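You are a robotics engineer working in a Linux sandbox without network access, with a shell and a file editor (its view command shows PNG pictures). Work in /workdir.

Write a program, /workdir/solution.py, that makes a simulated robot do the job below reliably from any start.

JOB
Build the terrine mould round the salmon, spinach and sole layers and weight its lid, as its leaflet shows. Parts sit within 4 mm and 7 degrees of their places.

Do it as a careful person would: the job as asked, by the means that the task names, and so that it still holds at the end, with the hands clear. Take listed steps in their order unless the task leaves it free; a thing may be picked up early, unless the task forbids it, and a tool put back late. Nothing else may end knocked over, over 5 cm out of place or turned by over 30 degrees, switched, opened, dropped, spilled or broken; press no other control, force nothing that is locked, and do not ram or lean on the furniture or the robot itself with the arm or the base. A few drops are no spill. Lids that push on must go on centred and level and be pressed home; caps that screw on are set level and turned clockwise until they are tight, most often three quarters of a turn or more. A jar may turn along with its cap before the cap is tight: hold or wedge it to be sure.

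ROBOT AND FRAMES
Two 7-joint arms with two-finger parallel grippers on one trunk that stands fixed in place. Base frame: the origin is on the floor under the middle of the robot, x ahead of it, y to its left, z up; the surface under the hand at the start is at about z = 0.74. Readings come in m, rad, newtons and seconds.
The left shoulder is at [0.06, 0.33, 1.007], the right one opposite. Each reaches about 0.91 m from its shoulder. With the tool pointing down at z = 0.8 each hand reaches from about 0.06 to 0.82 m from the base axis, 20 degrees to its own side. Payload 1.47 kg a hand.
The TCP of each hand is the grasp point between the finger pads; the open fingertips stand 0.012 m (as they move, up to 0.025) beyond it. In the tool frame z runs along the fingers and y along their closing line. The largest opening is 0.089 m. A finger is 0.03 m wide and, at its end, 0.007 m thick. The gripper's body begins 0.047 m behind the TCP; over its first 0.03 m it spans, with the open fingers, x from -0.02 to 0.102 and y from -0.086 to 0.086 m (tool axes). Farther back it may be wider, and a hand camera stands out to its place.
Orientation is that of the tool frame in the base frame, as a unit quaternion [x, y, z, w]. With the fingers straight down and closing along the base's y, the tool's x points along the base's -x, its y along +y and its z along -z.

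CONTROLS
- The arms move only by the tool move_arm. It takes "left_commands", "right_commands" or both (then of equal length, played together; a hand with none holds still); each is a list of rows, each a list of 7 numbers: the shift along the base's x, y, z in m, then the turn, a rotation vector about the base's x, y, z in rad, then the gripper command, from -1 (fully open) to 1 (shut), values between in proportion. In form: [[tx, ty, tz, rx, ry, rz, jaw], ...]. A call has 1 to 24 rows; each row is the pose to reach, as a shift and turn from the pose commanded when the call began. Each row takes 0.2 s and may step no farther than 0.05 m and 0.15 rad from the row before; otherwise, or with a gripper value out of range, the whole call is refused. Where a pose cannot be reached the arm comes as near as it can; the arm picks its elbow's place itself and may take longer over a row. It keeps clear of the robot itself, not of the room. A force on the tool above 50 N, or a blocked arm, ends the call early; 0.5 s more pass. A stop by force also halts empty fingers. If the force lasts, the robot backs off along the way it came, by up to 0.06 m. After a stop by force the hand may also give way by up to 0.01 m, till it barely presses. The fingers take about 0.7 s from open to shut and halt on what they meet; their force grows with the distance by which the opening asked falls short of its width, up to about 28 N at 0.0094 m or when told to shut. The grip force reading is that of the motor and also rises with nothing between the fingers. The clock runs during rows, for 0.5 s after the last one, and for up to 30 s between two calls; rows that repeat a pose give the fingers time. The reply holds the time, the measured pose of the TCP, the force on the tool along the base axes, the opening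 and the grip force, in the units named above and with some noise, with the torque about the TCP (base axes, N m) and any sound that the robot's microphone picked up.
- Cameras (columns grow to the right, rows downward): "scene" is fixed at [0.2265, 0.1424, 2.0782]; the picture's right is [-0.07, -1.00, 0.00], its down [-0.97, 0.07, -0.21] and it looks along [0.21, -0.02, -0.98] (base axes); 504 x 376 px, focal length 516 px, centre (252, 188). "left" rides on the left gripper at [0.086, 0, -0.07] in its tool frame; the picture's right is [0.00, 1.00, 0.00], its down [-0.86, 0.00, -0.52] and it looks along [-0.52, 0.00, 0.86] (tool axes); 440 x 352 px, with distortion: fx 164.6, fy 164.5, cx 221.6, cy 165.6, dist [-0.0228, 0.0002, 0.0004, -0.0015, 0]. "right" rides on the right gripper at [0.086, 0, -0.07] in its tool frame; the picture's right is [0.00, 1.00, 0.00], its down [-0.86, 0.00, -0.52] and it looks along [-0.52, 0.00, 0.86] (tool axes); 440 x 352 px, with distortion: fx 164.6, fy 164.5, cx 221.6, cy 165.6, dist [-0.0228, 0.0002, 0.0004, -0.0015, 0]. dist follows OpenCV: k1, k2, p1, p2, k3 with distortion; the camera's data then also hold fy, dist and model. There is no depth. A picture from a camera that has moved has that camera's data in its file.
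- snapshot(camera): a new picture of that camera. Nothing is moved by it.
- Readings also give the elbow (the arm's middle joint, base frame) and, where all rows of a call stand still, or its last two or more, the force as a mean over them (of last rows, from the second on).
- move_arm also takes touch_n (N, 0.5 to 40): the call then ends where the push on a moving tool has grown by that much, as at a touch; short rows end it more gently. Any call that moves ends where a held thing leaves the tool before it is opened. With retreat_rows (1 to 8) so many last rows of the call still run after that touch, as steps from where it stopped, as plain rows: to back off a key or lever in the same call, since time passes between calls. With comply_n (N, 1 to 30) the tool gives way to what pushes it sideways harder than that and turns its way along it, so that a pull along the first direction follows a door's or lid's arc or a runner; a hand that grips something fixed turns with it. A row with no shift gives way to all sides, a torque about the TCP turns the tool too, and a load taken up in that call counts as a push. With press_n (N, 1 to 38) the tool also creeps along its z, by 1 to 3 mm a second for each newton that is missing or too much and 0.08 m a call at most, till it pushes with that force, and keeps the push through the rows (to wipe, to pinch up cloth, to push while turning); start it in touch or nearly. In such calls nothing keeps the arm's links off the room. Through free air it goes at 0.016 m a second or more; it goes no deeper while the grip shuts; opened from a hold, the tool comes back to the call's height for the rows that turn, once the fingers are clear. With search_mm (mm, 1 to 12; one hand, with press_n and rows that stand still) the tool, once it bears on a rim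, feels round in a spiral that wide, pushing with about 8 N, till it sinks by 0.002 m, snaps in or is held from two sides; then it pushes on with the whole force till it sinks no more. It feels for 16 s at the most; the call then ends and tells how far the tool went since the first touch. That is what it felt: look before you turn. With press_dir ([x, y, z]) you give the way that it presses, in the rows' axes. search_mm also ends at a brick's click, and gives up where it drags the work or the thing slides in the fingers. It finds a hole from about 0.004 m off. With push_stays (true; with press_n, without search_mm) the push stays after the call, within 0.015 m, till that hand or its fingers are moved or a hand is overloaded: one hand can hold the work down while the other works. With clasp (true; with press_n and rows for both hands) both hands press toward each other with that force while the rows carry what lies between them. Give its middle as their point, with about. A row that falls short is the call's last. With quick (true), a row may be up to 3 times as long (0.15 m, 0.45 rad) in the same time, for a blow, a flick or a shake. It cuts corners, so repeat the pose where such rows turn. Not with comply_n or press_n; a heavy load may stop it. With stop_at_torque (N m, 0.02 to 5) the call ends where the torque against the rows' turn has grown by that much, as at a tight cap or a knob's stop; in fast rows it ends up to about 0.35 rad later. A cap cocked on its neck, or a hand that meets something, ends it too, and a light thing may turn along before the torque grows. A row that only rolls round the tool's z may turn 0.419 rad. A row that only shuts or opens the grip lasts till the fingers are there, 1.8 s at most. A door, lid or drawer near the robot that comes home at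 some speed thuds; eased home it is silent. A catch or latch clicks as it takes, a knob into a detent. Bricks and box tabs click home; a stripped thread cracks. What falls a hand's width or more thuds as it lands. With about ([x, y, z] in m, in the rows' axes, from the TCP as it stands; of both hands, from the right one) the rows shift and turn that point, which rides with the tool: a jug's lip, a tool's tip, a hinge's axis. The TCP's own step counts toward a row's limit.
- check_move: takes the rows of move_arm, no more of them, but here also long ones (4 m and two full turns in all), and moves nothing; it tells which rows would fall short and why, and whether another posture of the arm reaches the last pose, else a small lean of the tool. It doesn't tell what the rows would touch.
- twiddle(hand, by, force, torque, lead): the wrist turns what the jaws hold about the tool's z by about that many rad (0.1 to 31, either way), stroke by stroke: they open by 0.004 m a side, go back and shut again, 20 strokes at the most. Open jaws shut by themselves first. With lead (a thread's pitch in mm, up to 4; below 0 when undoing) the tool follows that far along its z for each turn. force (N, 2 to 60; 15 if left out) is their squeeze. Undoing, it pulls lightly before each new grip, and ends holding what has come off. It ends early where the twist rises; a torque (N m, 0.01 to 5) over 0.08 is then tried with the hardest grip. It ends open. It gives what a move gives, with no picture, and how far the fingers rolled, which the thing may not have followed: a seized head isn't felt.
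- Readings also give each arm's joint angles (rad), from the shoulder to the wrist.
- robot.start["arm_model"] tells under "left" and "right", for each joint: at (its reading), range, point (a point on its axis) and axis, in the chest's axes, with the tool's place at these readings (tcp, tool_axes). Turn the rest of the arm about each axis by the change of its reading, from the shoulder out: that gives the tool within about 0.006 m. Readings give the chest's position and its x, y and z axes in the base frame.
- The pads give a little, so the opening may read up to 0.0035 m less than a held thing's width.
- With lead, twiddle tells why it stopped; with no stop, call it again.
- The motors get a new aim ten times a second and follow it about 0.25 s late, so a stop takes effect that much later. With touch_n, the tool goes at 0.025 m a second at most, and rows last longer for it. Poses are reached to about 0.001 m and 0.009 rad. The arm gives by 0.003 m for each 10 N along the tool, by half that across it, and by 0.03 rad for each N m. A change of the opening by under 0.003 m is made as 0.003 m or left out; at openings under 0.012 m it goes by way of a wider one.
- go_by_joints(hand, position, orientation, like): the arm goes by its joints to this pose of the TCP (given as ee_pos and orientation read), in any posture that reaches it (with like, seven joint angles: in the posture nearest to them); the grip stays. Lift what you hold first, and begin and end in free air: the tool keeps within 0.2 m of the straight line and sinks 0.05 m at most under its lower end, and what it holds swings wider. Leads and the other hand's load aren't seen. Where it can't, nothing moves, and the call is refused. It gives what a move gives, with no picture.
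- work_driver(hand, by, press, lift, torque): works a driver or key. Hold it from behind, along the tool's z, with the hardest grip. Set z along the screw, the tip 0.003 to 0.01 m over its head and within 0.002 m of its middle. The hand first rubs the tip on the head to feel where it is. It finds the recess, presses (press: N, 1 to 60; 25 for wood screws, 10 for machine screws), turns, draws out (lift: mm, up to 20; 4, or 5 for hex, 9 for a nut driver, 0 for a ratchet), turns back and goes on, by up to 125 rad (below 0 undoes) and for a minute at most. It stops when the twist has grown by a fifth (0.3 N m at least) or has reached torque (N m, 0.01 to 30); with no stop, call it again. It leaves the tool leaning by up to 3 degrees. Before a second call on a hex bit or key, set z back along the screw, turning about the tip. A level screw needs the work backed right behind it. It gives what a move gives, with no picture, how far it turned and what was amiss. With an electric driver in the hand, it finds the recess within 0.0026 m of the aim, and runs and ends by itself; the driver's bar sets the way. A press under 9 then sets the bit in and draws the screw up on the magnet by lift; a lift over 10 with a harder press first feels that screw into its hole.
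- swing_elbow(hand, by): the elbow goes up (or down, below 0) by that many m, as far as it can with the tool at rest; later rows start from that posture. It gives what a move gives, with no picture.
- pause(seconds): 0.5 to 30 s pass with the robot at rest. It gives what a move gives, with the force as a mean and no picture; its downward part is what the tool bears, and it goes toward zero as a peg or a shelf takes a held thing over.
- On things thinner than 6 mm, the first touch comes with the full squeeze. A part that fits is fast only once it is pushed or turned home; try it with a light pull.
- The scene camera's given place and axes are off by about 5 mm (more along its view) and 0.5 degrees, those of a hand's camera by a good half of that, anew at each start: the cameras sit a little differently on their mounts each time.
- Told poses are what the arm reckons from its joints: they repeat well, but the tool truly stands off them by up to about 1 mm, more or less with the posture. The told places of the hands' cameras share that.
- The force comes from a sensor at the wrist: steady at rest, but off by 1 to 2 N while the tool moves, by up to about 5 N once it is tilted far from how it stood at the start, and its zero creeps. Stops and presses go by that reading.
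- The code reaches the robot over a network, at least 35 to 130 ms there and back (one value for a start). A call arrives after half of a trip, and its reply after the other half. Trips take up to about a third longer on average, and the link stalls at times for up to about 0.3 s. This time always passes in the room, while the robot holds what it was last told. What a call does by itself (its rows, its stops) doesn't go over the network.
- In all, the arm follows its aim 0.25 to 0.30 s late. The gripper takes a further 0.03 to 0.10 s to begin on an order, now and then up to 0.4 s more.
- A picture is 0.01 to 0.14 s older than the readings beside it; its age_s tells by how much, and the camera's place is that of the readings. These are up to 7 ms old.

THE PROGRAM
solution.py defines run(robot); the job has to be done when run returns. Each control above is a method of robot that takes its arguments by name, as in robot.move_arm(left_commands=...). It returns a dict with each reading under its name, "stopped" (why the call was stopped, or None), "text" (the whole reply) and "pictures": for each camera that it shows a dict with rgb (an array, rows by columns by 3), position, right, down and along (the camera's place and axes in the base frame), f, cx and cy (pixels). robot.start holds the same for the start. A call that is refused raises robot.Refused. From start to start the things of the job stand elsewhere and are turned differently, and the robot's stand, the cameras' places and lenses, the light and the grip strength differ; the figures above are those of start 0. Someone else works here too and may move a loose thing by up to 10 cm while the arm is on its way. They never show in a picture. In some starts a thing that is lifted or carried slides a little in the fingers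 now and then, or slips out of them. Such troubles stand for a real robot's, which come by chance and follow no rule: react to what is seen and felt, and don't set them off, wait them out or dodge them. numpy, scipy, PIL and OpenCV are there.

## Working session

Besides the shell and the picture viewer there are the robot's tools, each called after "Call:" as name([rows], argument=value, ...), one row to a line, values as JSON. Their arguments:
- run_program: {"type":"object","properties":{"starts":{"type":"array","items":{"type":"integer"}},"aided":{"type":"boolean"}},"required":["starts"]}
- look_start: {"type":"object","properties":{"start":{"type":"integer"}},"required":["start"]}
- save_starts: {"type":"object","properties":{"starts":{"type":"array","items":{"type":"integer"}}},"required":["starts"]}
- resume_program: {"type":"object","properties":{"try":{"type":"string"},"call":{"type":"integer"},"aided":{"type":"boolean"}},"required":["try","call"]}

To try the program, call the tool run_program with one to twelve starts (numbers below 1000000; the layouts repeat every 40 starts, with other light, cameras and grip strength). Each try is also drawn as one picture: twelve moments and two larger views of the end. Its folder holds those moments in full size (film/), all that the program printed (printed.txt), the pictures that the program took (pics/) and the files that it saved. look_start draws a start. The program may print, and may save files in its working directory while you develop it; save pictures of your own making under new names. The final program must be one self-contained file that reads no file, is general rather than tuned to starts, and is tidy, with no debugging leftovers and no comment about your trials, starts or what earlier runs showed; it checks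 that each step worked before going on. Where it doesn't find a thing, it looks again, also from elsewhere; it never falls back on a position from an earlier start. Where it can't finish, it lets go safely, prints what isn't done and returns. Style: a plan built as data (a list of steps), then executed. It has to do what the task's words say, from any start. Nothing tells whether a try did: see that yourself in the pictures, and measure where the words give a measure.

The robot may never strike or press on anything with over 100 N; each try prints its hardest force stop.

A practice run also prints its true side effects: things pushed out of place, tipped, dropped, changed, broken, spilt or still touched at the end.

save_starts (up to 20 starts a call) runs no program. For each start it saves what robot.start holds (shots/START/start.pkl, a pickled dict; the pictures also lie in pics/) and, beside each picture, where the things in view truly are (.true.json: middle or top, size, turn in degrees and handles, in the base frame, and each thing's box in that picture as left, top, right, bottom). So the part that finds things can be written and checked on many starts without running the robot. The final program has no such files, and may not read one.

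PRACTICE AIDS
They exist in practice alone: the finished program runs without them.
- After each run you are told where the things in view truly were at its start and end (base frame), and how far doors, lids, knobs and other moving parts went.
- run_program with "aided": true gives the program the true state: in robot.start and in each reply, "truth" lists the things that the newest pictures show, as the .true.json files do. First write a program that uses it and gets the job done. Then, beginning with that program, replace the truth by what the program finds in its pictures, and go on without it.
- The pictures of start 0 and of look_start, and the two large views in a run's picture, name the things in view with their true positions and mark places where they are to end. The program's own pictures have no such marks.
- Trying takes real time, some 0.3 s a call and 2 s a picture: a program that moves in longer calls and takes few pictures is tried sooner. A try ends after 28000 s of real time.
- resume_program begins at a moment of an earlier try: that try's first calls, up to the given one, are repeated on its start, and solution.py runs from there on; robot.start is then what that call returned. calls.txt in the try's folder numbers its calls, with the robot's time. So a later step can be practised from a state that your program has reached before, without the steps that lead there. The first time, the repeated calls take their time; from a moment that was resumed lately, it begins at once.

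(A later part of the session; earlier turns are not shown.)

```bash
cd /workdir; cat src/a_geometry.py src/d_arm.py src/z_dev.py
```

```text
"""Builds the terrine mould as its leaflet shows. Lengths are in mm, angles in rad."""
import contextlib
import functools
import heapq
import itertools
import math
from dataclasses import dataclass, replace

import cv2
import numpy as np
from scipy.spatial.transform import Rotation

TABLE = 740.0   # height of the counter
HIGH = 945.0    # an empty hand travels at this height
WIDEST = 88.8   # opening of the fingers
SQUARE = math.pi / 2
DOWN = np.diag([-1.0, 1.0, -1.0, 1.0])


# ---------------------------------------------------------------- frames and shapes

def frame(shift=(0, 0, 0), turn=(0, 0, 0)):
    result = np.eye(4)
    result[:3, :3] = Rotation.from_rotvec(turn).as_matrix()
    result[:3, 3] = shift
    return result


def level(x=0.0, y=0.0, z=0.0, yaw=0.0):
    return frame((x, y, z), (0, 0, yaw))


def inverse(pose):
    return np.linalg.inv(pose)


def apply(pose, points):
    return points @ pose[:3, :3].T + pose[:3, 3]


def turn_of(matrix):
    return Rotation.from_matrix(matrix[:3, :3]).as_rotvec()


def heading(pose):
    return math.atan2(pose[1, 0], pose[0, 0])


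def raised(pose, height):
    return level(z=height) @ pose


def between(start, end, share):
    step = inverse(start) @ end
    return start @ frame(step[:3, 3] * share, turn_of(step) * share)


def wrapped(angle, period=2 * math.pi):
    return (angle + period / 2) % period - period / 2


def unit(vectors):
    return vectors / (np.linalg.norm(vectors, axis=-1, keepdims=True) + 1e-9)


def dot(a, b):
    return (a * b).sum(-1)


class Shape:
    """Convex solids (face normals, face offsets, corners) and points along their edges.

    An edge point is a place, the piece of edge it stands for, the normals of its two faces and its rounding.
    """

    def __init__(self, solids=(), places=np.zeros((0, 3)), ways=np.zeros((0, 3, 3)), roundings=np.zeros(0)):
        self.solids, self.places, self.ways, self.roundings = list(solids), places, ways, roundings

    def __add__(self, other):
        return Shape(self.solids + other.solids, np.concatenate([self.places, other.places]),
                     np.concatenate([self.ways, other.ways]), np.concatenate([self.roundings, other.roundings]))

    def at(self, pose):
        turn, shift = pose[:3, :3], pose[:3, 3]
        solids = [(normals @ turn.T, offsets + normals @ turn.T @ shift, apply(pose, corners))
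                  for normals, offsets, corners in self.solids]
        return Shape(solids, apply(pose, self.places), self.ways @ turn.T, self.roundings)

    @property
    def middle(self):
        return (self.places.min(0) + self.places.max(0)) / 2

    def distance(self, points):
        result = np.full(len(points), 1e3)
        for normals, offsets, _ in self.solids:
            result = np.minimum(result, (points @ normals.T - offsets).max(1))
        return result

    def hides(self, points, eye, margin):
        hidden = np.zeros(len(points), bool)
        for normals, offsets, _ in self.solids:
            room = offsets + margin - points @ normals.T
            rate = (eye - points) @ normals.T + 1e-9
            enter = np.where(rate < 0, room / rate, 0).max(1)
            leave = np.where(rate > 0, room / rate, 1).min(1)
            hidden |= np.maximum(enter, 0) < leave
        return hidden

    def outline(self, eye, soft=False):
        """The edge points that face the eye: where they appear, and their pieces of edge. Soft adds rounded creases."""
        along, one, two = self.ways.transpose(1, 0, 2)
        facing_one, facing_two = dot(eye - self.places, one), dot(eye - self.places, two)
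        contour = facing_one * facing_two < 0
        crease = (facing_one > 0) & (facing_two > 0) & (dot(one, two) < 0.5) & (soft | (self.roundings < 1.5))
        keep = (contour | crease) & ~self.hides(self.places, eye, -0.05)
        bulge = unit(one * np.where(contour, abs(facing_two), 1)[:, None]
                     + two * np.where(contour, abs(facing_one), 1)[:, None])
        places = self.places + self.roundings[:, None] * (bulge - one - two)
        return places[keep], along[keep]


def prism(ring, foot, top, rounding):
    """An upright solid over a ring of corners given anticlockwise."""
    up = np.array([0.0, 0.0, 1.0])
    low, high = (np.c_[ring, np.full(len(ring), z)] for z in (foot, top))
    sides = unit(np.cross(np.roll(low, -1, 0) - low, up))
    places, ways, roundings = [], [], []
    for k in range(len(ring)):
        for start, end, one, two in ((low[k - 1], low[k], sides[k - 1], -up), (high[k - 1], high[k], sides[k - 1], up),
                                     (low[k], high[k], sides[k - 1], sides[k])):
            length = np.linalg.norm(end - start)
            count = max(round(length / 4), round(1.4 * math.sqrt(length))) if one @ sides[k] < 0.5 else round(length / 4 + 0.5)
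            places += [start + (end - start) * (i + 0.5) / count for i in range(count)]
            ways += [[(end - start) / max(count, 1), one, two]] * count
            roundings += [rounding if one @ two < 0.5 else 0.0] * count
    solid = np.vstack([sides, up, -up]), np.r_[dot(sides, low), top, -foot], np.vstack([low, high])
    return Shape([solid], np.array(places), np.array(ways), np.array(roundings))


def box(x, y, half_x, half_y, foot, top, rounding=0.4):
    return prism(np.array([(1, 1), (-1, 1), (-1, -1), (1, -1)]) * (half_x, half_y) + (x, y), foot, top, rounding)


def cylinder(x, y, radius, foot, top, sides=24):
    angles = np.arange(sides) * 2 * math.pi / sides
    ring = np.c_[np.cos(angles), np.sin(angles)] * radius / math.cos(math.pi / sides)
    return prism(ring + (x, y), foot, top, 0.4)


def union(shapes):
    return sum(shapes, Shape())


def pair(shape):
    return shape + shape.at(level(yaw=math.pi))


def fingertip(opening):
    """How far the fingertips stand beyond the TCP."""
    return math.sqrt(55 ** 2 - (opening / 2 - 8.93) ** 2) - 30.04


def fingers(opening):
    """The fingers in the tool frame."""
    half, tip = opening / 2, fingertip(opening)
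    return pair(box(0, half + 3.5, 15, 3.5, tip - 18, tip) + box(0, half + 6, 15, 6, tip - 42, tip - 18)
                + box(0, half + 13, 15, 9, tip - 56, tip - 40) + box(0, half + 21, 12, 13, -47, min(tip - 56, -46)))


CAMERA_MOUNT = frame((86.2, 0, -70), (0, -0.5435, 0)) @ level(yaw=SQUARE)
HAND_BODY = box(41, 0, 61, 86, -110, -47) + box(0, 0, 45, 55, -260, -77)


# ---------------------------------------------------------------- the arms

class Trouble(Exception):
    """Something went wrong, or is not as it was seen."""


class Arm:
    def __init__(self, robot, name):
        self.robot, self.name, self.side = robot, name, 1 if name == "left" else -1
        self.shoulder = np.array(robot.start["chest position"]) * 1000 + (60, 330 * self.side, 0)
        self.mount = CAMERA_MOUNT
        self.bias = np.zeros(3)   # what the readings lack against the camera's data
        self.asked = WIDEST
        self.read(robot.start)
        self.aimed = self.pose    # the pose commanded, which the rows of a call count from

    def read(self, reply):
        self.pose = frame(np.array(reply[self.name + "_ee_pos"]) * 1000 + self.bias,
                          Rotation.from_quat(reply[self.name + "_orientation"]).as_rotvec())
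        self.opening = reply[self.name + "_grip_width"] * 1000
        self.squeeze = reply[self.name + "_gripper_force"]
        self.force = np.array(reply[self.name + "_contact_force"])  # DEV
        self.reply = reply  # DEV

    def look(self):
        view = View(self.robot.snapshot(camera=self.name)["pictures"][self.name], self)
        LOG('  off', view.tool[:3, 3] - self.aimed[:3, 3], (turn_of(view.tool @ inverse(self.aimed)) * 1e3).round().astype(int))  # DEV
        self.bias = self.bias + (view.tool[:3, 3] - self.pose[:3, 3]) / 2
        self.pose, self.aimed = view.tool, between(self.aimed, view.tool, 0.75)
        return view

    def wrist(self, pose):
        return pose[:3, 3] - 246.8 * pose[:3, 2] - self.shoulder

    def slack(self, pose):
        """How much farther the arm could stretch."""
        wrist, axis = self.wrist(pose), pose[:3, 2]
        return 649 - np.linalg.norm(wrist - 76 * unit(wrist - axis * (wrist @ axis)))

    def bearing(self, pose):
        x, y, _ = self.wrist(pose)
        return math.atan2(y, x)

    def roll(self, pose):
        """The last joint's angle, counted from the camera facing the shoulder; it cannot pass through zero."""
        return self.side * (math.atan2(-pose[0, 1], pose[1, 1]) - self.bearing(pose)) % (2 * math.pi)

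    def within_reach(self, pose):
        while self.slack(pose) < 1.5:
            pose = level(*-unit(self.wrist(pose)[:2])) @ pose
        return pose

    def over(self, x, y, z, roll, lean=0.0):
        """A pose that points down, with the fingers leaning away from the shoulder by so much."""
        bearing = math.atan2(y - self.shoulder[1], x - self.shoulder[0])
        return self.within_reach(level(x, y, z, bearing) @ frame(turn=(0, -lean, 0)) @ level(yaw=self.side * roll) @ DOWN)

    def across(self, pose, height):
        """A pose that has the camera over the middle of a long thing, with its ends to the left and right."""
        poses = [level(*pose[:2, 3], height, heading(pose) + turn) @ DOWN @ level(-75) for turn in (SQUARE, -SQUARE)]
        return self.within_reach(min(poses, key=lambda pose: (not 0.4 < self.roll(pose) < 5.9, -self.slack(pose))))

    def play(self, poses, touch=None):
        """Goes through the poses. Returns whether a touch ended the move."""
        for first in range(0, len(poses), 20):
            start, goals = self.aimed, poses[first:first + 20]
            rows = [[*(goal[:3, 3] - start[:3, 3]) / 1000, *turn_of(goal @ inverse(start)), 1 - 2 * self.asked / WIDEST]
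                    for goal in goals]
            options = {self.name + "_commands": np.array(rows).tolist()} | ({"touch_n": touch} if touch else {})
            try:
                reply = self.robot.move_arm(**options)
            except self.robot.Refused as refusal:
                raise Trouble(f"a move of the {self.name} arm was refused: {refusal}") from refusal
            self.read(reply)
            LOG('  move', self.name[0], len(rows), goals[-1][:3, 3], 'err', self.pose[:3, 3] - goals[-1][:3, 3], (turn_of(self.pose @ inverse(goals[-1])) * 1e3).round().astype(int), 'F', self.force, 'w %.1f/%.1f' % (self.opening, self.squeeze), 't', reply['clock'], (reply['stopped'] or '')[:90].replace('the force on the tool changed by as much as was asked', 'TOUCH'), *re.findall('(?i)sound.*|heard.*|.*short.*', reply['text']))  # DEV
            touched = "as much as was asked" in (reply["stopped"] or "")
            self.aimed = goals[-1]
            if touched:
                way = goals[-1][:3, 3] - start[:3, 3]
                self.aimed = between(start, goals[-1], (self.pose[:3, 3] - start[:3, 3]) @ way / (way @ way + 1e-6))
            elif reply["stopped"] or np.linalg.norm((self.pose - self.aimed) * (100, 100, 100, 1)) > 4:
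                self.aimed = self.pose
            if reply["stopped"] and not touched:
                raise Trouble(f"the {self.name} arm was stopped: {reply['stopped']}")
            if touched:
                return True
        return False

    def move(self, goal, stride=35.0, touch=None):
        """Goes straight to the goal, turning the way that the last joint allows."""
        start = self.aimed
        swing = self.side * (self.roll(goal) - self.roll(start)) + self.bearing(goal) - self.bearing(start)
        swing = swing if np.linalg.norm(turn_of(goal @ inverse(start))) > 0.3 else 0.0
        lean = turn_of(level(yaw=-swing) @ goal @ inverse(start))
        shift = goal[:3, 3] - start[:3, 3]
        count = math.ceil(max(np.linalg.norm(shift) / stride, (abs(swing) + np.linalg.norm(lean)) / 0.12, 1))
        poses = []
        for share in np.arange(1, count + 1) / count:
            pose = level(yaw=swing * share) @ frame(turn=lean * share) @ start
            pose[:3, 3] = start[:3, 3] + shift * share
            poses.append(self.within_reach(pose))
        return self.play(poses + poses[-1:], touch)

    def lift(self, height, stride):
        self.move(raised(self.aimed, height), stride)

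    def rise(self, height, stride=25.0):
        if self.pose[2, 3] < height - 2:
            self.lift(height - self.pose[2, 3], stride)

    def travel(self, goal):
        """Takes the hand over everything to the goal, and the arm into its usual posture."""
        self.rise(HIGH)
        above = self.within_reach(raised(goal, max(HIGH - goal[2, 3], 0)))
        like = [-self.side * self.bearing(above), 0.2, 0, 1.9, 0, 1.2, self.roll(above) - math.pi]
        try:
            self.read(self.robot.go_by_joints(hand=self.name, position=(above[:3, 3] / 1000).tolist(),
                                              orientation=Rotation.from_matrix(above[:3, :3]).as_quat().tolist(), like=like))
            self.aimed = self.pose
            LOG('  joints', self.name[0], above[:3, 3], 'err', self.pose[:3, 3] - above[:3, 3], 'q', np.array(self.reply[self.name + '_joint angles']), 't', self.reply['clock'], self.reply['stopped'] or '')  # DEV
        except self.robot.Refused:
            LOG('  REFUSED')  # DEV
            self.move(above)
        if goal[2, 3] < HIGH:
            self.move(goal)

    def set_opening(self, opening):
        self.asked = min(opening, WIDEST)
        self.play([self.aimed] * 2)

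    def park(self):
        if np.linalg.norm(self.pose[:3, 3] - (360, 460 * self.side, 1000)) > 20:
            self.travel(self.over(360, 460 * self.side, 1000, 0.6))



# ---- development only
import re, pickle as _pickle, traceback as _tb, time as _time
np.set_printoptions(precision=1, suppress=True, linewidth=250)
_log = None
def LOG(*a):
    global _log
    if _log is None: _log = open('log.txt', 'w')
    print(*a, file=_log, flush=True)
_views, _fits = [], []
_fit = fit
def fit(shape, pose, views, others, spread, mount_spread=None):
    before = [(v.arm.mount.copy(), None) for v in views]
    r = _fit(shape, pose, views, others, spread, mount_spread)
    import sys
    _fits.append(dict(who=(sys._getframe(3) if sys._getframe(1).f_code.co_name=='<genexpr>' else sys._getframe(1)).f_code.co_name, shape=(shape.solids, shape.places.astype('f4'), shape.ways.astype('f4'), shape.roundings.astype('f4')), pose=pose, views=[v.id for v in views], arms=before, others=others.solids, spread=spread, mount_spread=mount_spread, result=r))
    return r
_look = Arm.look
def _look2(self):
    v = _look(self); v.id = len(_views)
    _views.append(dict(picture=v.lens, name=self.name, opening=self.opening, mount=self.mount))
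    LOG('  look', v.id, 'fit#', len(_fits))
    return v
Arm.look = _look2
_run = run
def run(robot):
    t0 = _time.process_time()
    try:
        _run(robot)
    except Exception:
        LOG(_tb.format_exc()); print(_tb.format_exc()[-600:])
    import resource; LOG('cpu', round(_time.process_time() - t0), 'rss', resource.getrusage(0).ru_maxrss // 1024)
    _pickle.dump((_views, _fits), open('rec.pkl', 'wb'))
```

```bash
cd /workdir; ls runs | tail -12; ls runs/034*; cat runs/034*/log.txt | tail -90
```

```text
030_start233
030_start234
030_start235
030_start236
030_start237
030_start238
030_start239
031_start230
032_start230
033_start230
034_start230
035_start230
calls.txt
film
film.png
log.txt
pics
printed.txt
rec.pkl
solution.py
  candidate 2 spinach layer [ 545.4 -287.8  749.3] tilt 1 0.0 0.38 0.59 0.45
  candidate 2 spinach layer [ 545.2 -288.   750. ] tilt 8 0.025 0.38 0.56 0.32
  candidate 3 spinach layer [ 547.6 -289.1  754.6] tilt 4 0.025 0.37 0.77 0.57
  candidate 4 spinach layer [ 547.6 -289.1  754.8] tilt 5 0.025 0.35 0.77 0.56
  candidate 5 spinach layer [ 550.  -289.4  766. ] tilt 1 0.0 0.29 0.42 0.31
  candidate 5 spinach layer [ 547.6 -289.2  754.9] tilt 4 0.025 0.29 0.76 0.53
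  candidate 6 spinach layer [ 548.5 -287.4  769.4] tilt 15 0.025 0.27 0.47 0.32
  candidate 7 spinach layer [ 548.7 -287.6  770.5] tilt 16 0.025 0.22 0.49 0.31
  candidate 8 spinach layer [ 551.5 -260.1  753.7] tilt 1 0.0 0.21 0.52 0.36
  candidate 8 spinach layer [ 551.7 -259.5  754.6] tilt 6 0.025 0.21 0.58 0.37
  candidate 9 spinach layer [ 549.2 -257.2  748.5] tilt 2 0.0 0.21 0.38 0.23
  candidate 9 spinach layer [ 551.7 -259.2  754.5] tilt 6 0.025 0.21 0.58 0.37
locate spinach layer [ 547.6 -288.8  753.8] tilt 1 82 0.6
  joints r [ 360. -460. 1000.] err [ 0.8  0.5 -0.4] q [-0.2 -0.5 -0.1  2.4 -0.1  1.2 -2.5] t 927.5 
  joints l [380. 220. 985.] err [ 0.8 -0.4 -0.6] q [ 0.6 -0.5 -0.2  2.4 -0.1  1.2 -2.5] t 929.2 
  off [ 0.1 -0.1  0.4] [1 0 2]
  look 105 fit# 455
  joints l [550. 200. 985.] err [ 1.1  0.2 -0.2] q [ 0.3  0.1 -0.   1.8  0.   1.2 -2.6] t 930.7 
  off [0.2 0.1 0.1] [ 0 -2  2]
  look 106 fit# 455
  joints l [660. 150. 985.] err [ 0.5 -0.2  0.1] q [-0.1  0.3  0.5  1.8 -0.2  0.7  0.1] t 934.6 
  off [ 0.2  0.2 -0.5] [2 0 0]
  look 107 fit# 455
  joints l [ 360.  460. 1000.] err [ 0.2  0.4 -0.8] q [-0.2 -0.5 -0.1  2.4 -0.1  1.2 -2.5] t 938.4 
  joints r [ 380. -220.  985.] err [ 0.8  0.9 -0.2] q [ 0.6 -0.5 -0.2  2.4 -0.1  1.2 -2.5] t 940.2 
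  off [-0.3  0.   0.1] [ 1 -2 -1]
  look 108 fit# 455
  joints r [ 550. -200.  985.] err [-0.   0.   0.2] q [ 0.3  0.1 -0.1  1.9  0.   1.2 -2.6] t 942.5 
  off [0.1 0.3 0.1] [ 1 -1  1]
  look 109 fit# 455
  joints r [ 660. -150.  985.] err [ 0.3 -0.1  0.5] q [-0.1  0.3  0.5  1.8 -0.2  0.7  0.1] t 946.4 
  off [-0.1 -0.  -0.2] [ 1 -3  1]
  look 110 fit# 455
  candidate 0 spinach layer [ 547.7 -286.8  750.6] tilt 1 0.0 0.39 0.85 0.67
  candidate 0 spinach layer [ 547.7 -286.3  751.7] tilt 3 0.025 0.39 0.83 0.63
  candidate 1 spinach layer [ 550.6 -255.5  749.5] tilt 1 0.0 0.21 0.51 0.33
  candidate 1 spinach layer [ 552.  -253.5  751.5] tilt 4 0.025 0.21 0.49 0.31
  candidate 2 spinach layer [ 544.1 -317.7  749.6] tilt 2 0.0 0.2 0.54 0.33
  candidate 2 spinach layer [ 544.  -316.1  751.1] tilt 5 0.025 0.2 0.58 0.34
locate spinach layer [ 547.7 -286.8  750.6] tilt 1 83 0.67
  move r 2 [ 660.2 -150.2  985.4] err [-0.1  0.1 -0.1] [-2  0  1] F [-0.1 -0.2 -0.3] w 88.7/0.1 t 952.8 
  joints r [ 587.2 -257.4  945. ] err [-0.5 -0.   0. ] q [-0.   0.2  0.2  1.8 -0.   1.1 -2.5] t 956.6 
  off [-0.4 -0.1 -0.1] [ 2 -1  1]
  look 111 fit# 464
  move r 17 [ 567.4 -332.   945. ] err [0.3 0.4 0.2] [4 2 2] F [-0.4  0.   0. ] w 88.7/0.0 t 961.5 
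  off [0.9 0.4 0.2] [5 1 1]
  look 112 fit# 464
  move r 17 [ 499.3 -295.8  945. ] err [ 1.  -0.1 -0.7] [-1 -2 -4] F [-0.5 -0.5  0.1] w 88.7/0.0 t 965.5 
  off [ 0.7  0.  -0.6] [-1 -2 -2]
  look 113 fit# 464
  candidate 0 spinach layer [ 547.6 -288.4  753.3] tilt 1 0.0 0.41 0.77 0.61
  candidate 0 spinach layer [ 547.6 -288.7  753.9] tilt 4 0.025 0.41 0.78 0.6
  candidate 1 spinach layer [ 545.9 -287.6  749.3] tilt 1 0.0 0.39 0.57 0.45
  candidate 1 spinach layer [ 547.5 -288.1  752.4] tilt 6 0.025 0.39 0.84 0.63
  candidate 2 spinach layer [ 547.7 -289.1  755.6] tilt 0 0.0 0.38 0.71 0.56
  candidate 2 spinach layer [ 547.6 -288.8  754.1] tilt 2 0.025 0.38 0.76 0.58
  candidate 3 spinach layer [ 547.5 -288.6  753.8] tilt 5 0.025 0.38 0.79 0.59
  candidate 4 spinach layer [ 547.4 -289.1  754.5] tilt 6 0.025 0.35 0.79 0.58
  candidate 5 spinach layer [ 547.9 -289.8  766.1] tilt 1 0.0 0.3 0.36 0.27
  candidate 5 spinach layer [ 547.6 -289.   755.3] tilt 3 0.025 0.3 0.76 0.54
  candidate 6 spinach layer [ 548.1 -287.1  769.1] tilt 16 0.025 0.27 0.48 0.32
  candidate 7 spinach layer [ 548.  -287.1  776.9] tilt 19 0.025 0.23 0.48 0.3
  candidate 8 spinach layer [ 551.  -257.9  748.7] tilt 0 0.0 0.21 0.41 0.27
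  candidate 8 spinach layer [ 552.3 -257.7  752. ] tilt 4 0.025 0.21 0.46 0.28
  candidate 9 spinach layer [ 551.7 -258.4  753.4] tilt 1 0.0 0.2 0.53 0.35
  candidate 9 spinach layer [ 551.6 -259.2  753.8] tilt 6 0.025 0.2 0.59 0.37
locate spinach layer [ 547.5 -288.1  752.4] tilt 6 82 0.63
settled 744.0 2.0

CHOOSE spinach layer [ 547.6 -288.8  744. ] [ 0.  0. 35.] right cost 16.6 tilt 10 depth 14.5 room 4.5 0 lean 0.0 at [ 0.  0. 17.]
  move r 2 [ 499.8 -295.8  944.6] err [ 0.4 -0.1 -0.2] [ 0 -1  0] F [-0.5 -0.5  0.2] w 52.7/0.2 t 981.6 
  joints r [ 473.3 -278.5  945. ] err [ 0.3  0.7 -0.3] q [ 0.2 -0.1 -0.   2.3 -0.   1.   0.3] t 983.3 
  move r 5 [ 473.3 -278.5  831.6] err [-0.1 -0.3  0.2] [ 0  2 -3] F [ 0.3 -0.3  0.4] w 52.7/0.0 t 984.9 
  off [ 0.  -0.6  0. ] [1 0 0]
  look 114 fit# 490
sight spinach layer [ 546.3 -289.8  743.9] [-1.3 -1.  -0.1] [-0.  -0.  -0.2] 0.54
  move r 16 [ 546.1 -291.6  831.5] err [ 0.5  0.  -0.1] [-3 -3 -6] F [-0.3 -0.4 -0.2] w 52.7/0.1 t 988.9 
  move r 4 [ 546.1 -291.6  792. ] err [ 0.4 -0.2  0.6] [-5 -4 -8] F [-0.2 -0.1 -0.1] w 52.7/0.1 t 990.4 
  off [0.4 0.3 0.6] [-2 -4 -7]
  look 115 fit# 496
sight spinach layer [ 547.4 -290.   743.8] [ 1.  -0.2 -0.1] [ 0.5  0.2 -0.2] 0.66
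  move r 8 [ 547.1 -291.9  774.4] err [-0.2 -0.2  0.8] [ 0 -1 -2] F [-0.6 -0.4  2. ] w 53.3/0.3 t 992.8 
  move r 4 [ 547.1 -291.9  771.4] err [-0.2 -0.2  3.7] [ 0  2 -1] F [-0.7 -0.4  1.9] w 53.3/0.2 t 994.1 stopped in row 4 (right hand): TOUCH; the 
TROUBLE the hand met something beside the spinach layer
  move r 2 [ 547.1 -291.9  775.1] err [-0.2 -0.3 -0.1] [ 0  2 -1] F [-0.3 -0.3  0.2] w 60.1/0.1 t 995.2 
  move r 5 [ 547.2 -291.9  800.1] err [-0.2 -0.9 -0.1] [ 0 -1 -2] F [ 0.   0.2 -0.2] w 60.1/0.0 t 996.8 
  move r 3 [ 547.2 -291.9  835.1] err [-0.5 -0.3 -0.5] [ 0 -1 -2] F [-0.3 -0.2  0. ] w 60.1/0.0 t 998.0 
  move r 6 [ 547.2 -291.9  945.5] err [ 0.   0.  -0.2] [ 1  0 -2] F [-0.2 -0.1  0.3] w 60.1/0.1 t 999.8 
  joints r [ 360. -460. 1000.] err [ 0.4  0.4 -0.1] q [-0.2 -0.5 -0.1  2.4 -0.1  1.2 -2.5] t 1001.7 
cpu 247 rss 552
```

```bash
cd /workdir; grep -E "CHOOSE|TOUCH|TROUBLE|^sight|GAP|settled" runs/034*/log.txt | cut -c1-200; echo; grep -B3 -A0 TROUBLE runs/034*/log.txt | cut -c1-180 | head -60
```

```text
settled 744.0 4.0
GAP [-11.8 -59.1  -0. ] [  -0.     1.5 -105.5]
CHOOSE spinach layer [ 547.3 -288.5  744. ] [ 0.  0. 35.] right cost 4.6 tilt -5 depth 14.5 room 2.5 0 lean 0.0 at [ 0.  0. 17.]
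sight spinach layer [ 546.7 -288.   743.8] [-0.6  0.5 -0.2] [0.1 0.  0.4] 0.62
sight spinach layer [ 546.9 -287.9  743.5] [ 0.2  0.1 -0.3] [-0.3 -0.   2.6] 0.82
  move r 8 [ 546.8 -288.8  773.1] err [-0.3  0.1  2.5] [ 3  5 -6] F [-0.4  0.   0.2] w 50.8/0.3 t 311.0 stopped in row 8 (right hand): TOUCH; the 
TROUBLE the hand met something beside the spinach layer
settled 744.0 4.2
CHOOSE spinach layer [ 547.5 -288.5  744. ] [ 0.  0. 35.] right cost 4.9 tilt 10 depth 14.5 room 2.5 0 lean 0.0 at [ 0.  0. 17.]
sight spinach layer [ 546.5 -289.6  743.9] [-1.  -1.1 -0.1] [ 0. -0.  1.] 0.57
sight spinach layer [ 547.6 -289.2  743.5] [ 1.   0.4 -0.4] [-0.1  0.2 -1.3] 0.81
  move r 3 [ 547.3 -291.   771.1] err [0.4 0.4 3.7] [-4  4 -3] F [-0.7  0.2  1.3] w 51.2/0.2 t 370.0 stopped in row 3 (right hand): TOUCH; the 
TROUBLE the hand met something beside the spinach layer
settled 744.0 4.5
CHOOSE spinach layer [ 547.4 -288.1  744. ] [ 0.  0. 35.] right cost 7.6 tilt -5 depth 14.5 room 2.5 0 lean 0.0 at [ 0.  0. 17.]
sight spinach layer [ 546.8 -287.9  743.9] [-0.6  0.2 -0.1] [ 0.1 -0.1 -0.4] 0.65
sight spinach layer [ 546.9 -287.7  743.5] [ 0.1  0.2 -0.4] [-0.3 -0.1  1.1] 0.81
  move r 8 [ 546.8 -288.6  773.1] err [-0.3  0.4  2.3] [-1  6  0] F [-0.1  0.   0. ] w 50.8/0.4 t 425.3 stopped in row 8 (right hand): TOUCH; the 
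TROUBLE the hand met something beside the spinach layer
settled 744.0 1.8
CHOOSE spinach layer [ 547.5 -288.8  744. ] [ 0.  0. 35.] right cost 7.7 tilt 10 depth 14.5 room 4.5 0 lean 0.0 at [ 0.  0. 17.]
sight spinach layer [ 546.6 -289.5  743.9] [-1.  -0.7 -0.1] [ 0.  -0.  -1.3] 0.58
sight spinach layer [ 547.6 -289.4  743.6] [ 1.   0.1 -0.3] [ 0.1  0.3 -0.2] 0.77
  move r 7 [ 547.4 -291.2  774.3] err [-0.   0.1  0.9] [ 0 -1  1] F [0.1 0.  0.2] w 52.7/0.1 t 535.9 stopped in row 7 (right hand): TOUCH; the 
TROUBLE the hand met something beside the spinach layer
settled 744.0 4.5
CHOOSE spinach layer [ 547.5 -288.2  744. ] [ 0.  0. 35.] right cost 10.6 tilt -5 depth 14.5 room 2.5 0 lean 0.0 at [ 0.  0. 17.]
sight spinach layer [ 546.5 -289.4  743.9] [-1.  -1.2 -0.1] [0.  0.  0.3] 0.57
sight spinach layer [ 546.7 -289.3  743.5] [ 0.2  0.1 -0.3] [ 0.  -0.1  2.4] 0.7
  move r 8 [ 546.6 -290.2  773.1] err [ 0.5 -0.4  2.1] [ 1  3 -1] F [-0.2  0.   0.1] w 51.2/0.0 t 591.4 stopped in row 8 (right hand): TOUCH; the 
TROUBLE the hand met something beside the spinach layer
settled 744.0 1.9
CHOOSE spinach layer [ 547.6 -288.1  744. ] [ 0.  0. 35.] right cost 10.7 tilt 10 depth 14.5 room 4.5 0 lean 0.0 at [ 0.  0. 17.]
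sight spinach layer [ 546.7 -287.9  743.8] [-0.9  0.1 -0.2] [ 0.  -0.1 -1.6] 0.64
sight spinach layer [ 547.5 -288.8  743.4] [ 0.8 -0.9 -0.4] [ 0.6  0.2 -1. ] 0.93
  move r 7 [ 547.2 -290.7  774. ] err [ 0.2 -0.6  0.9] [ 4  1 -5] F [-0.1  0.1  0.4] w 52.7/0.2 t 650.9 stopped in row 7 (right hand): TOUCH; the 
TROUBLE the hand met something beside the spinach layer
settled 744.0 4.7
CHOOSE spinach layer [ 547.6 -289.1  744. ] [ 0.  0. 35.] right cost 13.4 tilt -5 depth 14.5 room 4.5 0 lean 0.0 at [ 0.  0. 17.]
sight spinach layer [ 546.4 -289.7  744. ] [-1.2 -0.7 -0. ] [-0.   0.  -0.9] 0.55
sight spinach layer [ 546.5 -289.7  743.6] [ 0.1  0.  -0.3] [0.  0.  0.8] 0.68
  move r 8 [ 546.3 -290.6  773.2] err [ 0.3 -0.4  1.7] [1 0 1] F [-0.1 -0.4  0.5] w 52.7/0.1 t 757.2 stopped in row 8 (right hand): TOUCH; the 
TROUBLE the hand met something beside the spinach layer
settled 744.0 4.1
CHOOSE spinach layer [ 547.5 -288.2  744. ] [ 0.  0. 35.] right cost 13.9 tilt 10 depth 14.5 room 2.5 0 lean 0.0 at [ 0.  0. 17.]
sight spinach layer [ 546.6 -287.9  743.9] [-0.9  0.2 -0.1] [-0.  -0.1 -1.7] 0.61
sight spinach layer [ 547.6 -288.   743.6] [ 1.  -0.  -0.3] [0.6 0.1 0.5] 0.72
  move r 4 [ 547.3 -289.8  771.3] err [-0.2  0.2  3.7] [ 0 -1 -1] F [-0.4  0.   1.7] w 51.2/0.4 t 821.0 stopped in row 3 (right hand): TOUCH; the 
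TROUBLE the hand met something beside the spinach layer
settled 744.0 4.3
CHOOSE spinach layer [ 547.6 -288.3  744. ] [ 0.  0. 35.] right cost 16.4 tilt -5 depth 14.5 room 4.5 0 lean 0.0 at [ 0.  0. 17.]
sight spinach layer [ 546.4 -289.9  743.9] [-1.2 -1.6 -0.1] [-0.   0.   0.1] 0.55
sight spinach layer [ 546.6 -289.7  743.6] [ 0.2  0.1 -0.4] [-0.1 -0.1  2.3] 0.7
  move r 7 [ 546.5 -290.7  773.2] err [ 0.8 -0.1  1.7] [ 1  3 -7] F [-0.8  0.2  0.4] w 53.3/0.3 t 877.5 stopped in row 7 (right hand): TOUCH; the 
TROUBLE the hand met something beside the spinach layer
settled 744.0 2.0
CHOOSE spinach layer [ 547.6 -288.8  744. ] [ 0.  0. 35.] right cost 16.6 tilt 10 depth 14.5 room 4.5 0 lean 0.0 at [ 0.  0. 17.]
sight spinach layer [ 546.3 -289.8  743.9] [-1.3 -1.  -0.1] [-0.  -0.  -0.2] 0.54
sight spinach layer [ 547.4 -290.   743.8] [ 1.  -0.2 -0.1] [ 0.5  0.2 -0.2] 0.66
  move r 4 [ 547.1 -291.9  771.4] err [-0.2 -0.2  3.7] [ 0  2 -1] F [-0.7 -0.4  1.9] w 53.3/0.2 t 994.1 stopped in row 4 (right hand): TOUCH; the 
TROUBLE the hand met something beside the spinach layer

  look 16 fit# 77
sight spinach layer [ 546.9 -287.9  743.5] [ 0.2  0.1 -0.3] [-0.3 -0.   2.6] 0.82
  move r 8 [ 546.8 -288.8  773.1] err [-0.3  0.1  2.5] [ 3  5 -6] F [-0.4  0.   0.2] w 50.8/0.3 t 311.0 stopped in row 8 (right hand): TOUCH; the 
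TROUBLE the hand met something beside the spinach layer
--
sight spinach layer [ 547.6 -289.2  743.5] [ 1.   0.4 -0.4] [-0.1  0.2 -1.3] 0.81
  move r 7 [ 547.3 -291.   774.1] err [0.3 0.5 0.9] [-6  0  0] F [0.  0.6 0.6] w 50.8/0.0 t 368.9 
  move r 3 [ 547.3 -291.   771.1] err [0.4 0.4 3.7] [-4  4 -3] F [-0.7  0.2  1.3] w 51.2/0.2 t 370.0 stopped in row 3 (right hand): TOUCH; the 
TROUBLE the hand met something beside the spinach layer
--
  look 32 fit# 147
sight spinach layer [ 546.9 -287.7  743.5] [ 0.1  0.2 -0.4] [-0.3 -0.1  1.1] 0.81
  move r 8 [ 546.8 -288.6  773.1] err [-0.3  0.4  2.3] [-1  6  0] F [-0.1  0.   0. ] w 50.8/0.4 t 425.3 stopped in row 8 (right hand): TOUCH; the 
TROUBLE the hand met something beside the spinach layer
--
  look 49 fit# 217
sight spinach layer [ 547.6 -289.4  743.6] [ 1.   0.1 -0.3] [ 0.1  0.3 -0.2] 0.77
  move r 7 [ 547.4 -291.2  774.3] err [-0.   0.1  0.9] [ 0 -1  1] F [0.1 0.  0.2] w 52.7/0.1 t 535.9 stopped in row 7 (right hand): TOUCH; the 
TROUBLE the hand met something beside the spinach layer
--
  look 57 fit# 251
sight spinach layer [ 546.7 -289.3  743.5] [ 0.2  0.1 -0.3] [ 0.  -0.1  2.4] 0.7
  move r 8 [ 546.6 -290.2  773.1] err [ 0.5 -0.4  2.1] [ 1  3 -1] F [-0.2  0.   0.1] w 51.2/0.0 t 591.4 stopped in row 8 (right hand): TOUCH; the 
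TROUBLE the hand met something beside the spinach layer
--
  look 65 fit# 286
sight spinach layer [ 547.5 -288.8  743.4] [ 0.8 -0.9 -0.4] [ 0.6  0.2 -1. ] 0.93
  move r 7 [ 547.2 -290.7  774. ] err [ 0.2 -0.6  0.9] [ 4  1 -5] F [-0.1  0.1  0.4] w 52.7/0.2 t 650.9 stopped in row 7 (right hand): TOUCH; the 
TROUBLE the hand met something beside the spinach layer
--
  look 82 fit# 356
sight spinach layer [ 546.5 -289.7  743.6] [ 0.1  0.  -0.3] [0.  0.  0.8] 0.68
  move r 8 [ 546.3 -290.6  773.2] err [ 0.3 -0.4  1.7] [1 0 1] F [-0.1 -0.4  0.5] w 52.7/0.1 t 757.2 stopped in row 8 (right hand): TOUCH; the 
TROUBLE the hand met something beside the spinach layer
--
sight spinach layer [ 547.6 -288.   743.6] [ 1.  -0.  -0.3] [0.6 0.1 0.5] 0.72
  move r 7 [ 547.3 -289.8  774.3] err [-0.3  0.2  0.7] [ 0 -1 -1] F [ 0.1 -0.1  1.5] w 51.2/0.1 t 819.7 
  move r 4 [ 547.3 -289.8  771.3] err [-0.2  0.2  3.7] [ 0 -1 -1] F [-0.4  0.   1.7] w 51.2/0.4 t 821.0 stopped in row 3 (right hand): TOUCH; the 
TROUBLE the hand met something beside the spinach layer
--
  look 98 fit# 426
sight spinach layer [ 546.6 -289.7  743.6] [ 0.2  0.1 -0.4] [-0.1 -0.1  2.3] 0.7
  move r 7 [ 546.5 -290.7  773.2] err [ 0.8 -0.1  1.7] [ 1  3 -7] F [-0.8  0.2  0.4] w 53.3/0.3 t 877.5 stopped in row 7 (right hand): TOUCH; the 
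TROUBLE the hand met something beside the spinach layer
--
sight spinach layer [ 547.4 -290.   743.8] [ 1.  -0.2 -0.1] [ 0.5  0.2 -0.2] 0.66
  move r 8 [ 547.1 -291.9  774.4] err [-0.2 -0.2  0.8] [ 0 -1 -2] F [-0.6 -0.4  2. ] w 53.3/0.3 t 992.8 
  move r 4 [ 547.1 -291.9  771.4] err [-0.2 -0.2  3.7] [ 0  2 -1] F [-0.7 -0.4  1.9] w 53.3/0.2 t 994.1 stopped in row 4 (right hand): TOUCH; the 
TROUBLE the hand met something beside the spinach layer
```

```bash
cd /workdir; grep -E "CHOOSE|TOUCH|TROUBLE|^sight|GAP|settled|^slip|INSPECT" runs/033*/log.txt | cut -c1-200; cat runs/034*/printed.txt | tail -5; ls runs/034*/film runs/034*/pics | head -40
```

```text
GAP [-11.3 -58.7   0.3] [  97.9  -34.1 -102.4]
CHOOSE spinach layer [ 546.8 -287.7  744.3] [ 0.  0. 35.] right cost 6.2 tilt -5 depth 14.5 lean 0.0 at [ 0.  0. 17.]
sight spinach layer [ 545.5 -289.8  743.3] [-1.3 -2.1 -1.1] [13.1 -1.7  1.8] 0.64
sight spinach layer [ 545.7 -289.5  742.6] [ 0.2  0.3 -0.6] [-25.    0.3  -1.6] 0.72
  move r 3 [ 548.  -291.3  769.1] err [ 0.4 -0.3  2.7] [ 2  1 -1] F [-0.5  0.4  1.1] w 51.2/0.7 t 314.1 stopped in row 3 (right hand): TOUCH; the 
TROUBLE the hand met something beside the spinach layer
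CHOOSE spinach layer [ 547.4 -287.9  745. ] [ 0.  0. 35.] right cost 5.0 tilt 10 depth 14.5 lean 0.0 at [ 0.  0. 17.]
sight spinach layer [ 545.9 -290.   744.7] [-1.5 -2.1 -0.3] [-2.2 -3.5  2.5] 0.53
sight spinach layer [ 546.7 -290.2  743.4] [ 0.8 -0.2 -1.3] [41.   9.5 -1.7] 0.88
  move r 8 [ 547.6 -293.3  773.9] err [ 0.3  0.4 -0.5] [-4 -1 -1] F [-0.1  0.5 -0.6] w 52.7/0.0 t 375.6 stopped in row 8 (right hand): TOUCH; the 
TROUBLE the hand met something beside the spinach layer
CHOOSE spinach layer [ 547.3 -288.   744.6] [ 0.  0. 35.] right cost 7.7 tilt -5 depth 14.5 lean 0.0 at [ 0.  0. 17.]
sight spinach layer [ 546.3 -289.2  742.7] [-1.1 -1.3 -1.9] [ 9.1 -1.4  0.5] 0.74
sight spinach layer [ 546.4 -289.   742.3] [ 0.1  0.2 -0.4] [-10.2  -2.2  -0.5] 0.67
  move r 7 [ 547.  -290.2  771.9] err [ 0.2 -0.2  2.3] [ 6  6 -2] F [-0.5  0.8 -0.1] w 52.7/0.4 t 433.6 stopped in row 7 (right hand): TOUCH; the 
TROUBLE the hand met something beside the spinach layer
CHOOSE spinach layer [ 547.  -287.9  744. ] [ 0.  0. 35.] right cost 8.5 tilt 10 depth 14.5 lean 0.0 at [ 0.  0. 17.]
sight spinach layer [ 546.  -289.4  742.6] [-1.1 -1.5 -1.4] [ 3.2 -6.9  2.6] 0.74
sight spinach layer [ 546.3 -289.5  741.8] [ 0.4 -0.1 -0.8] [-17.2  19.6  -8.7] 0.84
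  move r 4 [ 548.1 -292.   769.3] err [0.4 0.1 2.2] [1 4 3] F [ 0.2 -0.1  0.4] w 53.3/0.5 t 550.8 stopped in row 4 (right hand): TOUCH; the 
TROUBLE the hand met something beside the spinach layer
CHOOSE spinach layer [ 546.4 -288.3  745.3] [ 0.  0. 35.] right cost 12.6 tilt -5 depth 14.5 lean 0.0 at [ 0.  0. 17.]
sight spinach layer [ 544.8 -289.7  744.3] [-1.6 -1.3 -0.9] [17.3  1.5  2.4] 0.67
sight spinach layer [ 545.  -289.7  742.8] [ 0.2 -0.1 -1.5] [-4.1  7.9  0.3] 0.68
  move r 3 [ 548.6 -291.7  769.1] err [ 0.6 -0.3  3.1] [ 3  2 -5] F [-0.5 -0.1  1. ] w 50.8/0.0 t 609.2 stopped in row 3 (right hand): TOUCH; the 
TROUBLE the hand met something beside the spinach layer
CHOOSE spinach layer [ 546.6 -289.   746. ] [ 0.  0. 35.] right cost 12.4 tilt 15 depth 14.5 lean 0.0 at [ 0.  0. 17.]
sight spinach layer [ 545.1 -290.   745.2] [-1.5 -1.  -0.8] [ 1.4 -8.8 -0.9] 0.53
sight spinach layer [ 545.3 -289.5  743.6] [ 0.3  0.5 -1.6] [11.8 -9.4  0.8] 0.72
slip [ 0.1  0.3 -0.7] [ 5.9 -1.6  0.5] w 47.1/6.7
  move r 10 [656.  -22.7 802.6] err [0.2 0.3 3. ] [ 0 -2  2] F [ 0.5  0.  -0.1] w 47.1/5.5 t 684.4 stopped in row 7 (right hand): TOUCH; the 
INSPECT spinach layer 0.83 [ 0.8 -0.1  0.5 12.5]  -6.0 0.88/0.81
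CHOOSE sole layer [ 488.5 -274.5  744.1] [ 0.  0. 52.] right cost 0.0 tilt 0 depth 14.5 lean 0.0 at [ 0.  0. 17.]
sight sole layer [ 484.7 -274.7  743.5] [-3.8 -0.2 -0.6] [  0.2  -0.3 -39.4] 1.0
sight sole layer [ 484.7 -274.6  743.2] [ 0.1  0.1 -0.3] [ 0.1 -0.3  0.3] 0.99
slip [ 0.5  0.1 -0.5] [-3.7  0.  -2.9] w 46.5/4.5
  move r 10 [655.7 -19.3 814.5] err [ 0.1 -0.   2.2] [-3  0 -1] F [ 0.4  0.  -0.3] w 46.5/4.3 t 723.0 stopped in row 9 (right hand): TOUCH; the 
INSPECT sole layer 0.55 [ 0.1 -0.1 -0.4  2.4]  0.0 0.83/0.71
Once more: the hand met something beside the spinach layer
Once more: the hand met something beside the spinach layer
Once more: the hand met something beside the spinach layer
Once more: the hand met something beside the spinach layer
Stopped, as the spinach layer does not get to its place. Not done: spinach layer
runs/034_start230/film:
00_173s.png
01_210s.png
02_235s.png
03_304s.png
04_361s.png
05_415s.png
06_500s.png
07_554s.png
08_651s.png
09_774s.png
10_867s.png
11_1002s.png

runs/034_start230/pics:
104_right.json
104_right.png
107_left.json
107_left.png
109_left.json
109_left.png
112_left.json
112_left.png
115_right.json
115_right.png
117_right.json
117_right.png
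120_right.json
120_right.png
124_right.json
124_right.png
127_right.json
127_right.png
129_right.json
129_right.png
136_left.json
136_left.png
139_left.json
139_left.png
141_left.json
```

```bash
cd /workdir; cat dev.py | head -60; cat src/c_vision.py | head -70; ls runs/034*/pics | sed -n 1,200p | grep png | tr '\n' ' ' | cut -c1-900
```

```text
import glob,pickle,json,numpy as np,cv2,time,sys
from mont import mont
for f in sorted(glob.glob('/workdir/src/[a-y]_*.py')): exec(compile(open(f).read(),f,'exec'))
LOG=lambda *a:None
np.set_printoptions(precision=2,suppress=True,linewidth=200)
class FakeArm:
    def __init__(s,name,mount=None):
        s.name=name; s.opening=9; s.offset=np.eye(4)
        s.told_mount=np.eye(4); s.told_mount[:3,:3]=np.array([[0,1,0],[-.8557,0,-.5175],[-.5175,0,.8557]]).T; s.told_mount[:3,3]=[86,.9,-70]
        if mount is not None: s.told_mount=mount
        s.mount=CAMERA_MOUNT.copy()
def tool_of(st,h):
    T=np.eye(4);T[:3,:3]=Rotation.from_quat(st[h+'_orientation']).as_matrix();T[:3,3]=np.array(st[h+'_ee_pos'])*1e3;return T
KN={'fillet tray':TRAY,'mould base':BASE,'draining rack':RACK,'salmon layer':SALMON,'spinach layer':SPINACH,'sole layer':SOLE,'long wall':LONG_WALL,'end wall':END_WALL,'wall clamp':CLAMP,'press lid':LID,'press weight':WEIGHT}
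def true_pose(t):
    k=KN[t['name']]; return level(t['centre'][0]*1e3,t['centre'][1]*1e3,t['foot_top_z'][0]*1e3,np.radians(t['yaw']+(90 if k is CLAMP else 0)))
def load7(i):
    S,st,cams=pickle.load(open(f'/workdir/runs/007_start{i}/shots.pkl','rb'))
    arms={h:FakeArm(h,inverse(tool_of(st,h))@camera_pose(cams[h])) for h in('left','right')}
    V=[];T=[]
    for tag,h,p,w,tr in S:
        arms[h].opening=w*1e3; v=View(p,arms[h]); v.tag=tag; V.append(v)
        for t in tr:
            if not any(o['name']==t['name'] and np.linalg.norm(np.subtract(o['centre'],t['centre']))<.005 for o in T): T.append(t)
    return arms,V,T
L7=[0,2,4,5,12,18,20,21,29,30,33,38]
def overlay(v,shapes,others=None,k=3,mask=True):
    im=v.image[:300,:,::-1].copy()
    if mask: im[v.clear[:300]==0]=im[v.clear[:300]==0]*.8+(0,40,0)
    im=cv2.resize(np.clip(im,0,255).astype(np.uint8),None,fx=k,fy=k,interpolation=cv2.INTER_CUBIC)
    for i,s in enumerate(shapes):
        oth=union(shapes[:i]+shapes[i+1:])
        P,_,_,_=v.profiles(s,oth,np.zeros(1))
        for u in v.project(P): cv2.circle(im,tuple(int(a) for a in ((u+.5)*k-.5).round()),1,[(0,0,255),(255,0,255),(255,255,0),(0,255,255)][i%4],-1)
    return im
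def load_rec(d):
    vs,fs=pickle.load(open(f'/workdir/runs/{d}/rec.pkl','rb'))
    class Lazy(dict):
        def __len__(s): return len(vs)
        def __getitem__(s,i):
            if isinstance(i,slice): return [s[k] for k in range(*i.indices(len(vs)))]
            if i not in s:
                v=vs[i]; a=FakeArm(v['name']); a.opening=v['opening']; a.fix=CAMERA_MOUNT@inverse(v.get('told_mount',CAMERA_MOUNT)); a.mount=a.fix@v['mount']
                s[i]=View(v['picture'],a)
            return dict.__getitem__(s,i)
    return Lazy(),fs
def fit_parts(V,f):
    sh=Shape(f['shape'][0],*[x.astype(float) for x in f['shape'][1:]]); vs=[V[i] for i in f['views']]
    for v,(m,o) in zip(vs,f['arms']): v.arm.mount=v.arm.fix@m
    return sh,vs,Shape(f['others'])
def show_fit(V,f,k=3,start=False):
    sh,vs,oth=fit_parts(V,f); v=vs[0]
    im=cv2.resize(np.clip(v.image[:300,:,::-1],0,255).astype(np.uint8),None,fx=k,fy=k,interpolation=cv2.INTER_CUBIC)
    P,_,_,_=v.profiles(sh.at(f['pose'] if start else f['result'][0]),oth,np.zeros(1))
    for u in v.project(P): cv2.circle(im,tuple(int(a) for a in ((u+.5)*k-.5).round()),1,(0,0,255),-1)
    return im
def kind_of(sh):
    n=len(sh.solids); e=np.ptp(sh.places,axis=0)
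    return {9:LONG_WALL,3:CLAMP,4:LID}.get(n) or (END_WALL if e[2]>70 else WEIGHT if e[2]>25 else SALMON)

# ---------------------------------------------------------------- seeing

def camera_pose(picture):
    pose = np.eye(4)
    axes = np.array([picture["right"], picture["down"], picture["along"]]).T
    pose[:3, :3] = Rotation.from_matrix(axes).as_matrix()
    pose[:3, 3] = np.array(picture["position"]) * 1000
    return pose


def sample(image, pixels):
    pixels = pixels.astype(np.float32)
    return cv2.remap(image, pixels[..., 0], pixels[..., 1], cv2.INTER_LINEAR)


class View:
    """A picture from a hand's camera."""

    def __init__(self, picture, arm):
        self.lens, self.arm = picture, arm
        self.tool = camera_pose(picture) @ inverse(CAMERA_MOUNT)
        self.image = picture["rgb"].astype(np.float32)
        smooth = cv2.GaussianBlur(self.image, (0, 0), 0.5)
        self.slopes = [cv2.Scharr(smooth, -1, 1 - axis, axis, scale=1 / 32) for axis in (0, 1)]
        self.clear = np.zeros(self.image.shape[:2], np.uint8)
        self.clear[3:284, 3:-3] = 1
        for _, _, corners in fingers(arm.opening).solids:
            hull = cv2.convexHull(self.project(apply(self.tool, corners)).round().astype(np.int32))
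            cv2.fillConvexPoly(self.clear, hull, 0)
        self.clear = cv2.erode(self.clear, np.ones((3, 3), np.uint8))

    @property
    def camera(self):
        return self.tool @ self.arm.mount

    def project(self, points):
        x, y, depth = np.moveaxis(apply(inverse(self.camera), points), -1, 0)
        x, y = x / np.maximum(depth, 1e-3), y / np.maximum(depth, 1e-3)
        k1, k2, p1, p2, k3 = self.lens["dist"]
        square = np.minimum(x * x + y * y, 5.0)
        scale = 1 + square * (k1 + square * (k2 + square * k3))
        u = self.lens["f"] * (x * scale + 2 * p1 * x * y + p2 * (square + 2 * x * x)) + self.lens["cx"] - 0.5
        v = self.lens["fy"] * (y * scale + p1 * (square + 2 * y * y) + 2 * p2 * x * y) + self.lens["cy"] - 0.5
        return np.where((square < 5.0)[..., None], np.stack([u, v], -1), -100.0)

    def shows(self, pixels):
        column, row = np.moveaxis(pixels.round().astype(int), -1, 0)
        return self.clear[np.clip(row, 0, self.clear.shape[0] - 1), np.clip(column, 0, self.clear.shape[1] - 1)] > 0

    def likeness(self, colour):
        """Per pixel, how near it comes to a colour that is given against that of the counter."""
        logs = np.log(self.image + 12)
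        tints = np.dstack([logs[..., 0] - logs[..., 1], logs[..., 2] - logs[..., 1], logs.mean(2)])
        seen = tints[self.clear > 0]
        counter = np.median(seen[seen[:, 2] > np.median(seen[:, 2])], axis=0)
        misses = (tints - counter - colour[:3]) / colour[3:]
        return np.exp(-0.5 * dot(misses, misses)).astype(np.float32)

    def profiles(self, shape, others, offsets, soft=False):
        """For each edge point in sight: its place, its weight, the pixels it crosses per mm, and the contrast across it."""
        eye = self.camera[:3, 3]
        places, pieces = shape.outline(eye, soft)
        pixels = self.project(places)
        tangent = self.project(places + pieces / 2) - self.project(places - pieces / 2)
        length = np.linalg.norm(tangent, axis=1)
        keep = self.shows(pixels) & (length > 0.3) & ~others.hides(places, eye, 0.3)
        places, pixels, tangent, weights = places[keep], pixels[keep], unit(tangent[keep]), np.minimum(length[keep] / 2, 1)
        if not len(places):
            return places, weights, places, np.zeros((0, len(offsets)))
104_right.png 107_left.png 109_left.png 112_left.png 115_right.png 117_right.png 120_right.png 124_right.png 127_right.png 129_right.png 136_left.png 139_left.png 141_left.png 147_right.png 149_right.png 152_right.png 157_right.png 160_right.png 169_right.png 171_right.png 173_right.png 176_right.png 179_right.png 181_right.png 186_right.png 189_right.png 198_right.png 201_right.png 203_right.png 206_right.png 208_right.png 210_right.png 215_right.png 218_right.png 227_right.png 229_right.png 231_right.png 234_right.png 236_right.png 238_right.png 242_left.png 244_left.png 246_left.png 249_right.png 251_right.png 253_right.png 257_right.png 259_right.png 261_right.png 266_right.png 269_right.png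 277_right.png 279_right.png 281_right.png 285_right.png 287_right.png 289_right.png 294_right.png 297_right.png 305_right.png 307_right.png 309_right.png 313_right.png 315_right.png 317_right.png
```

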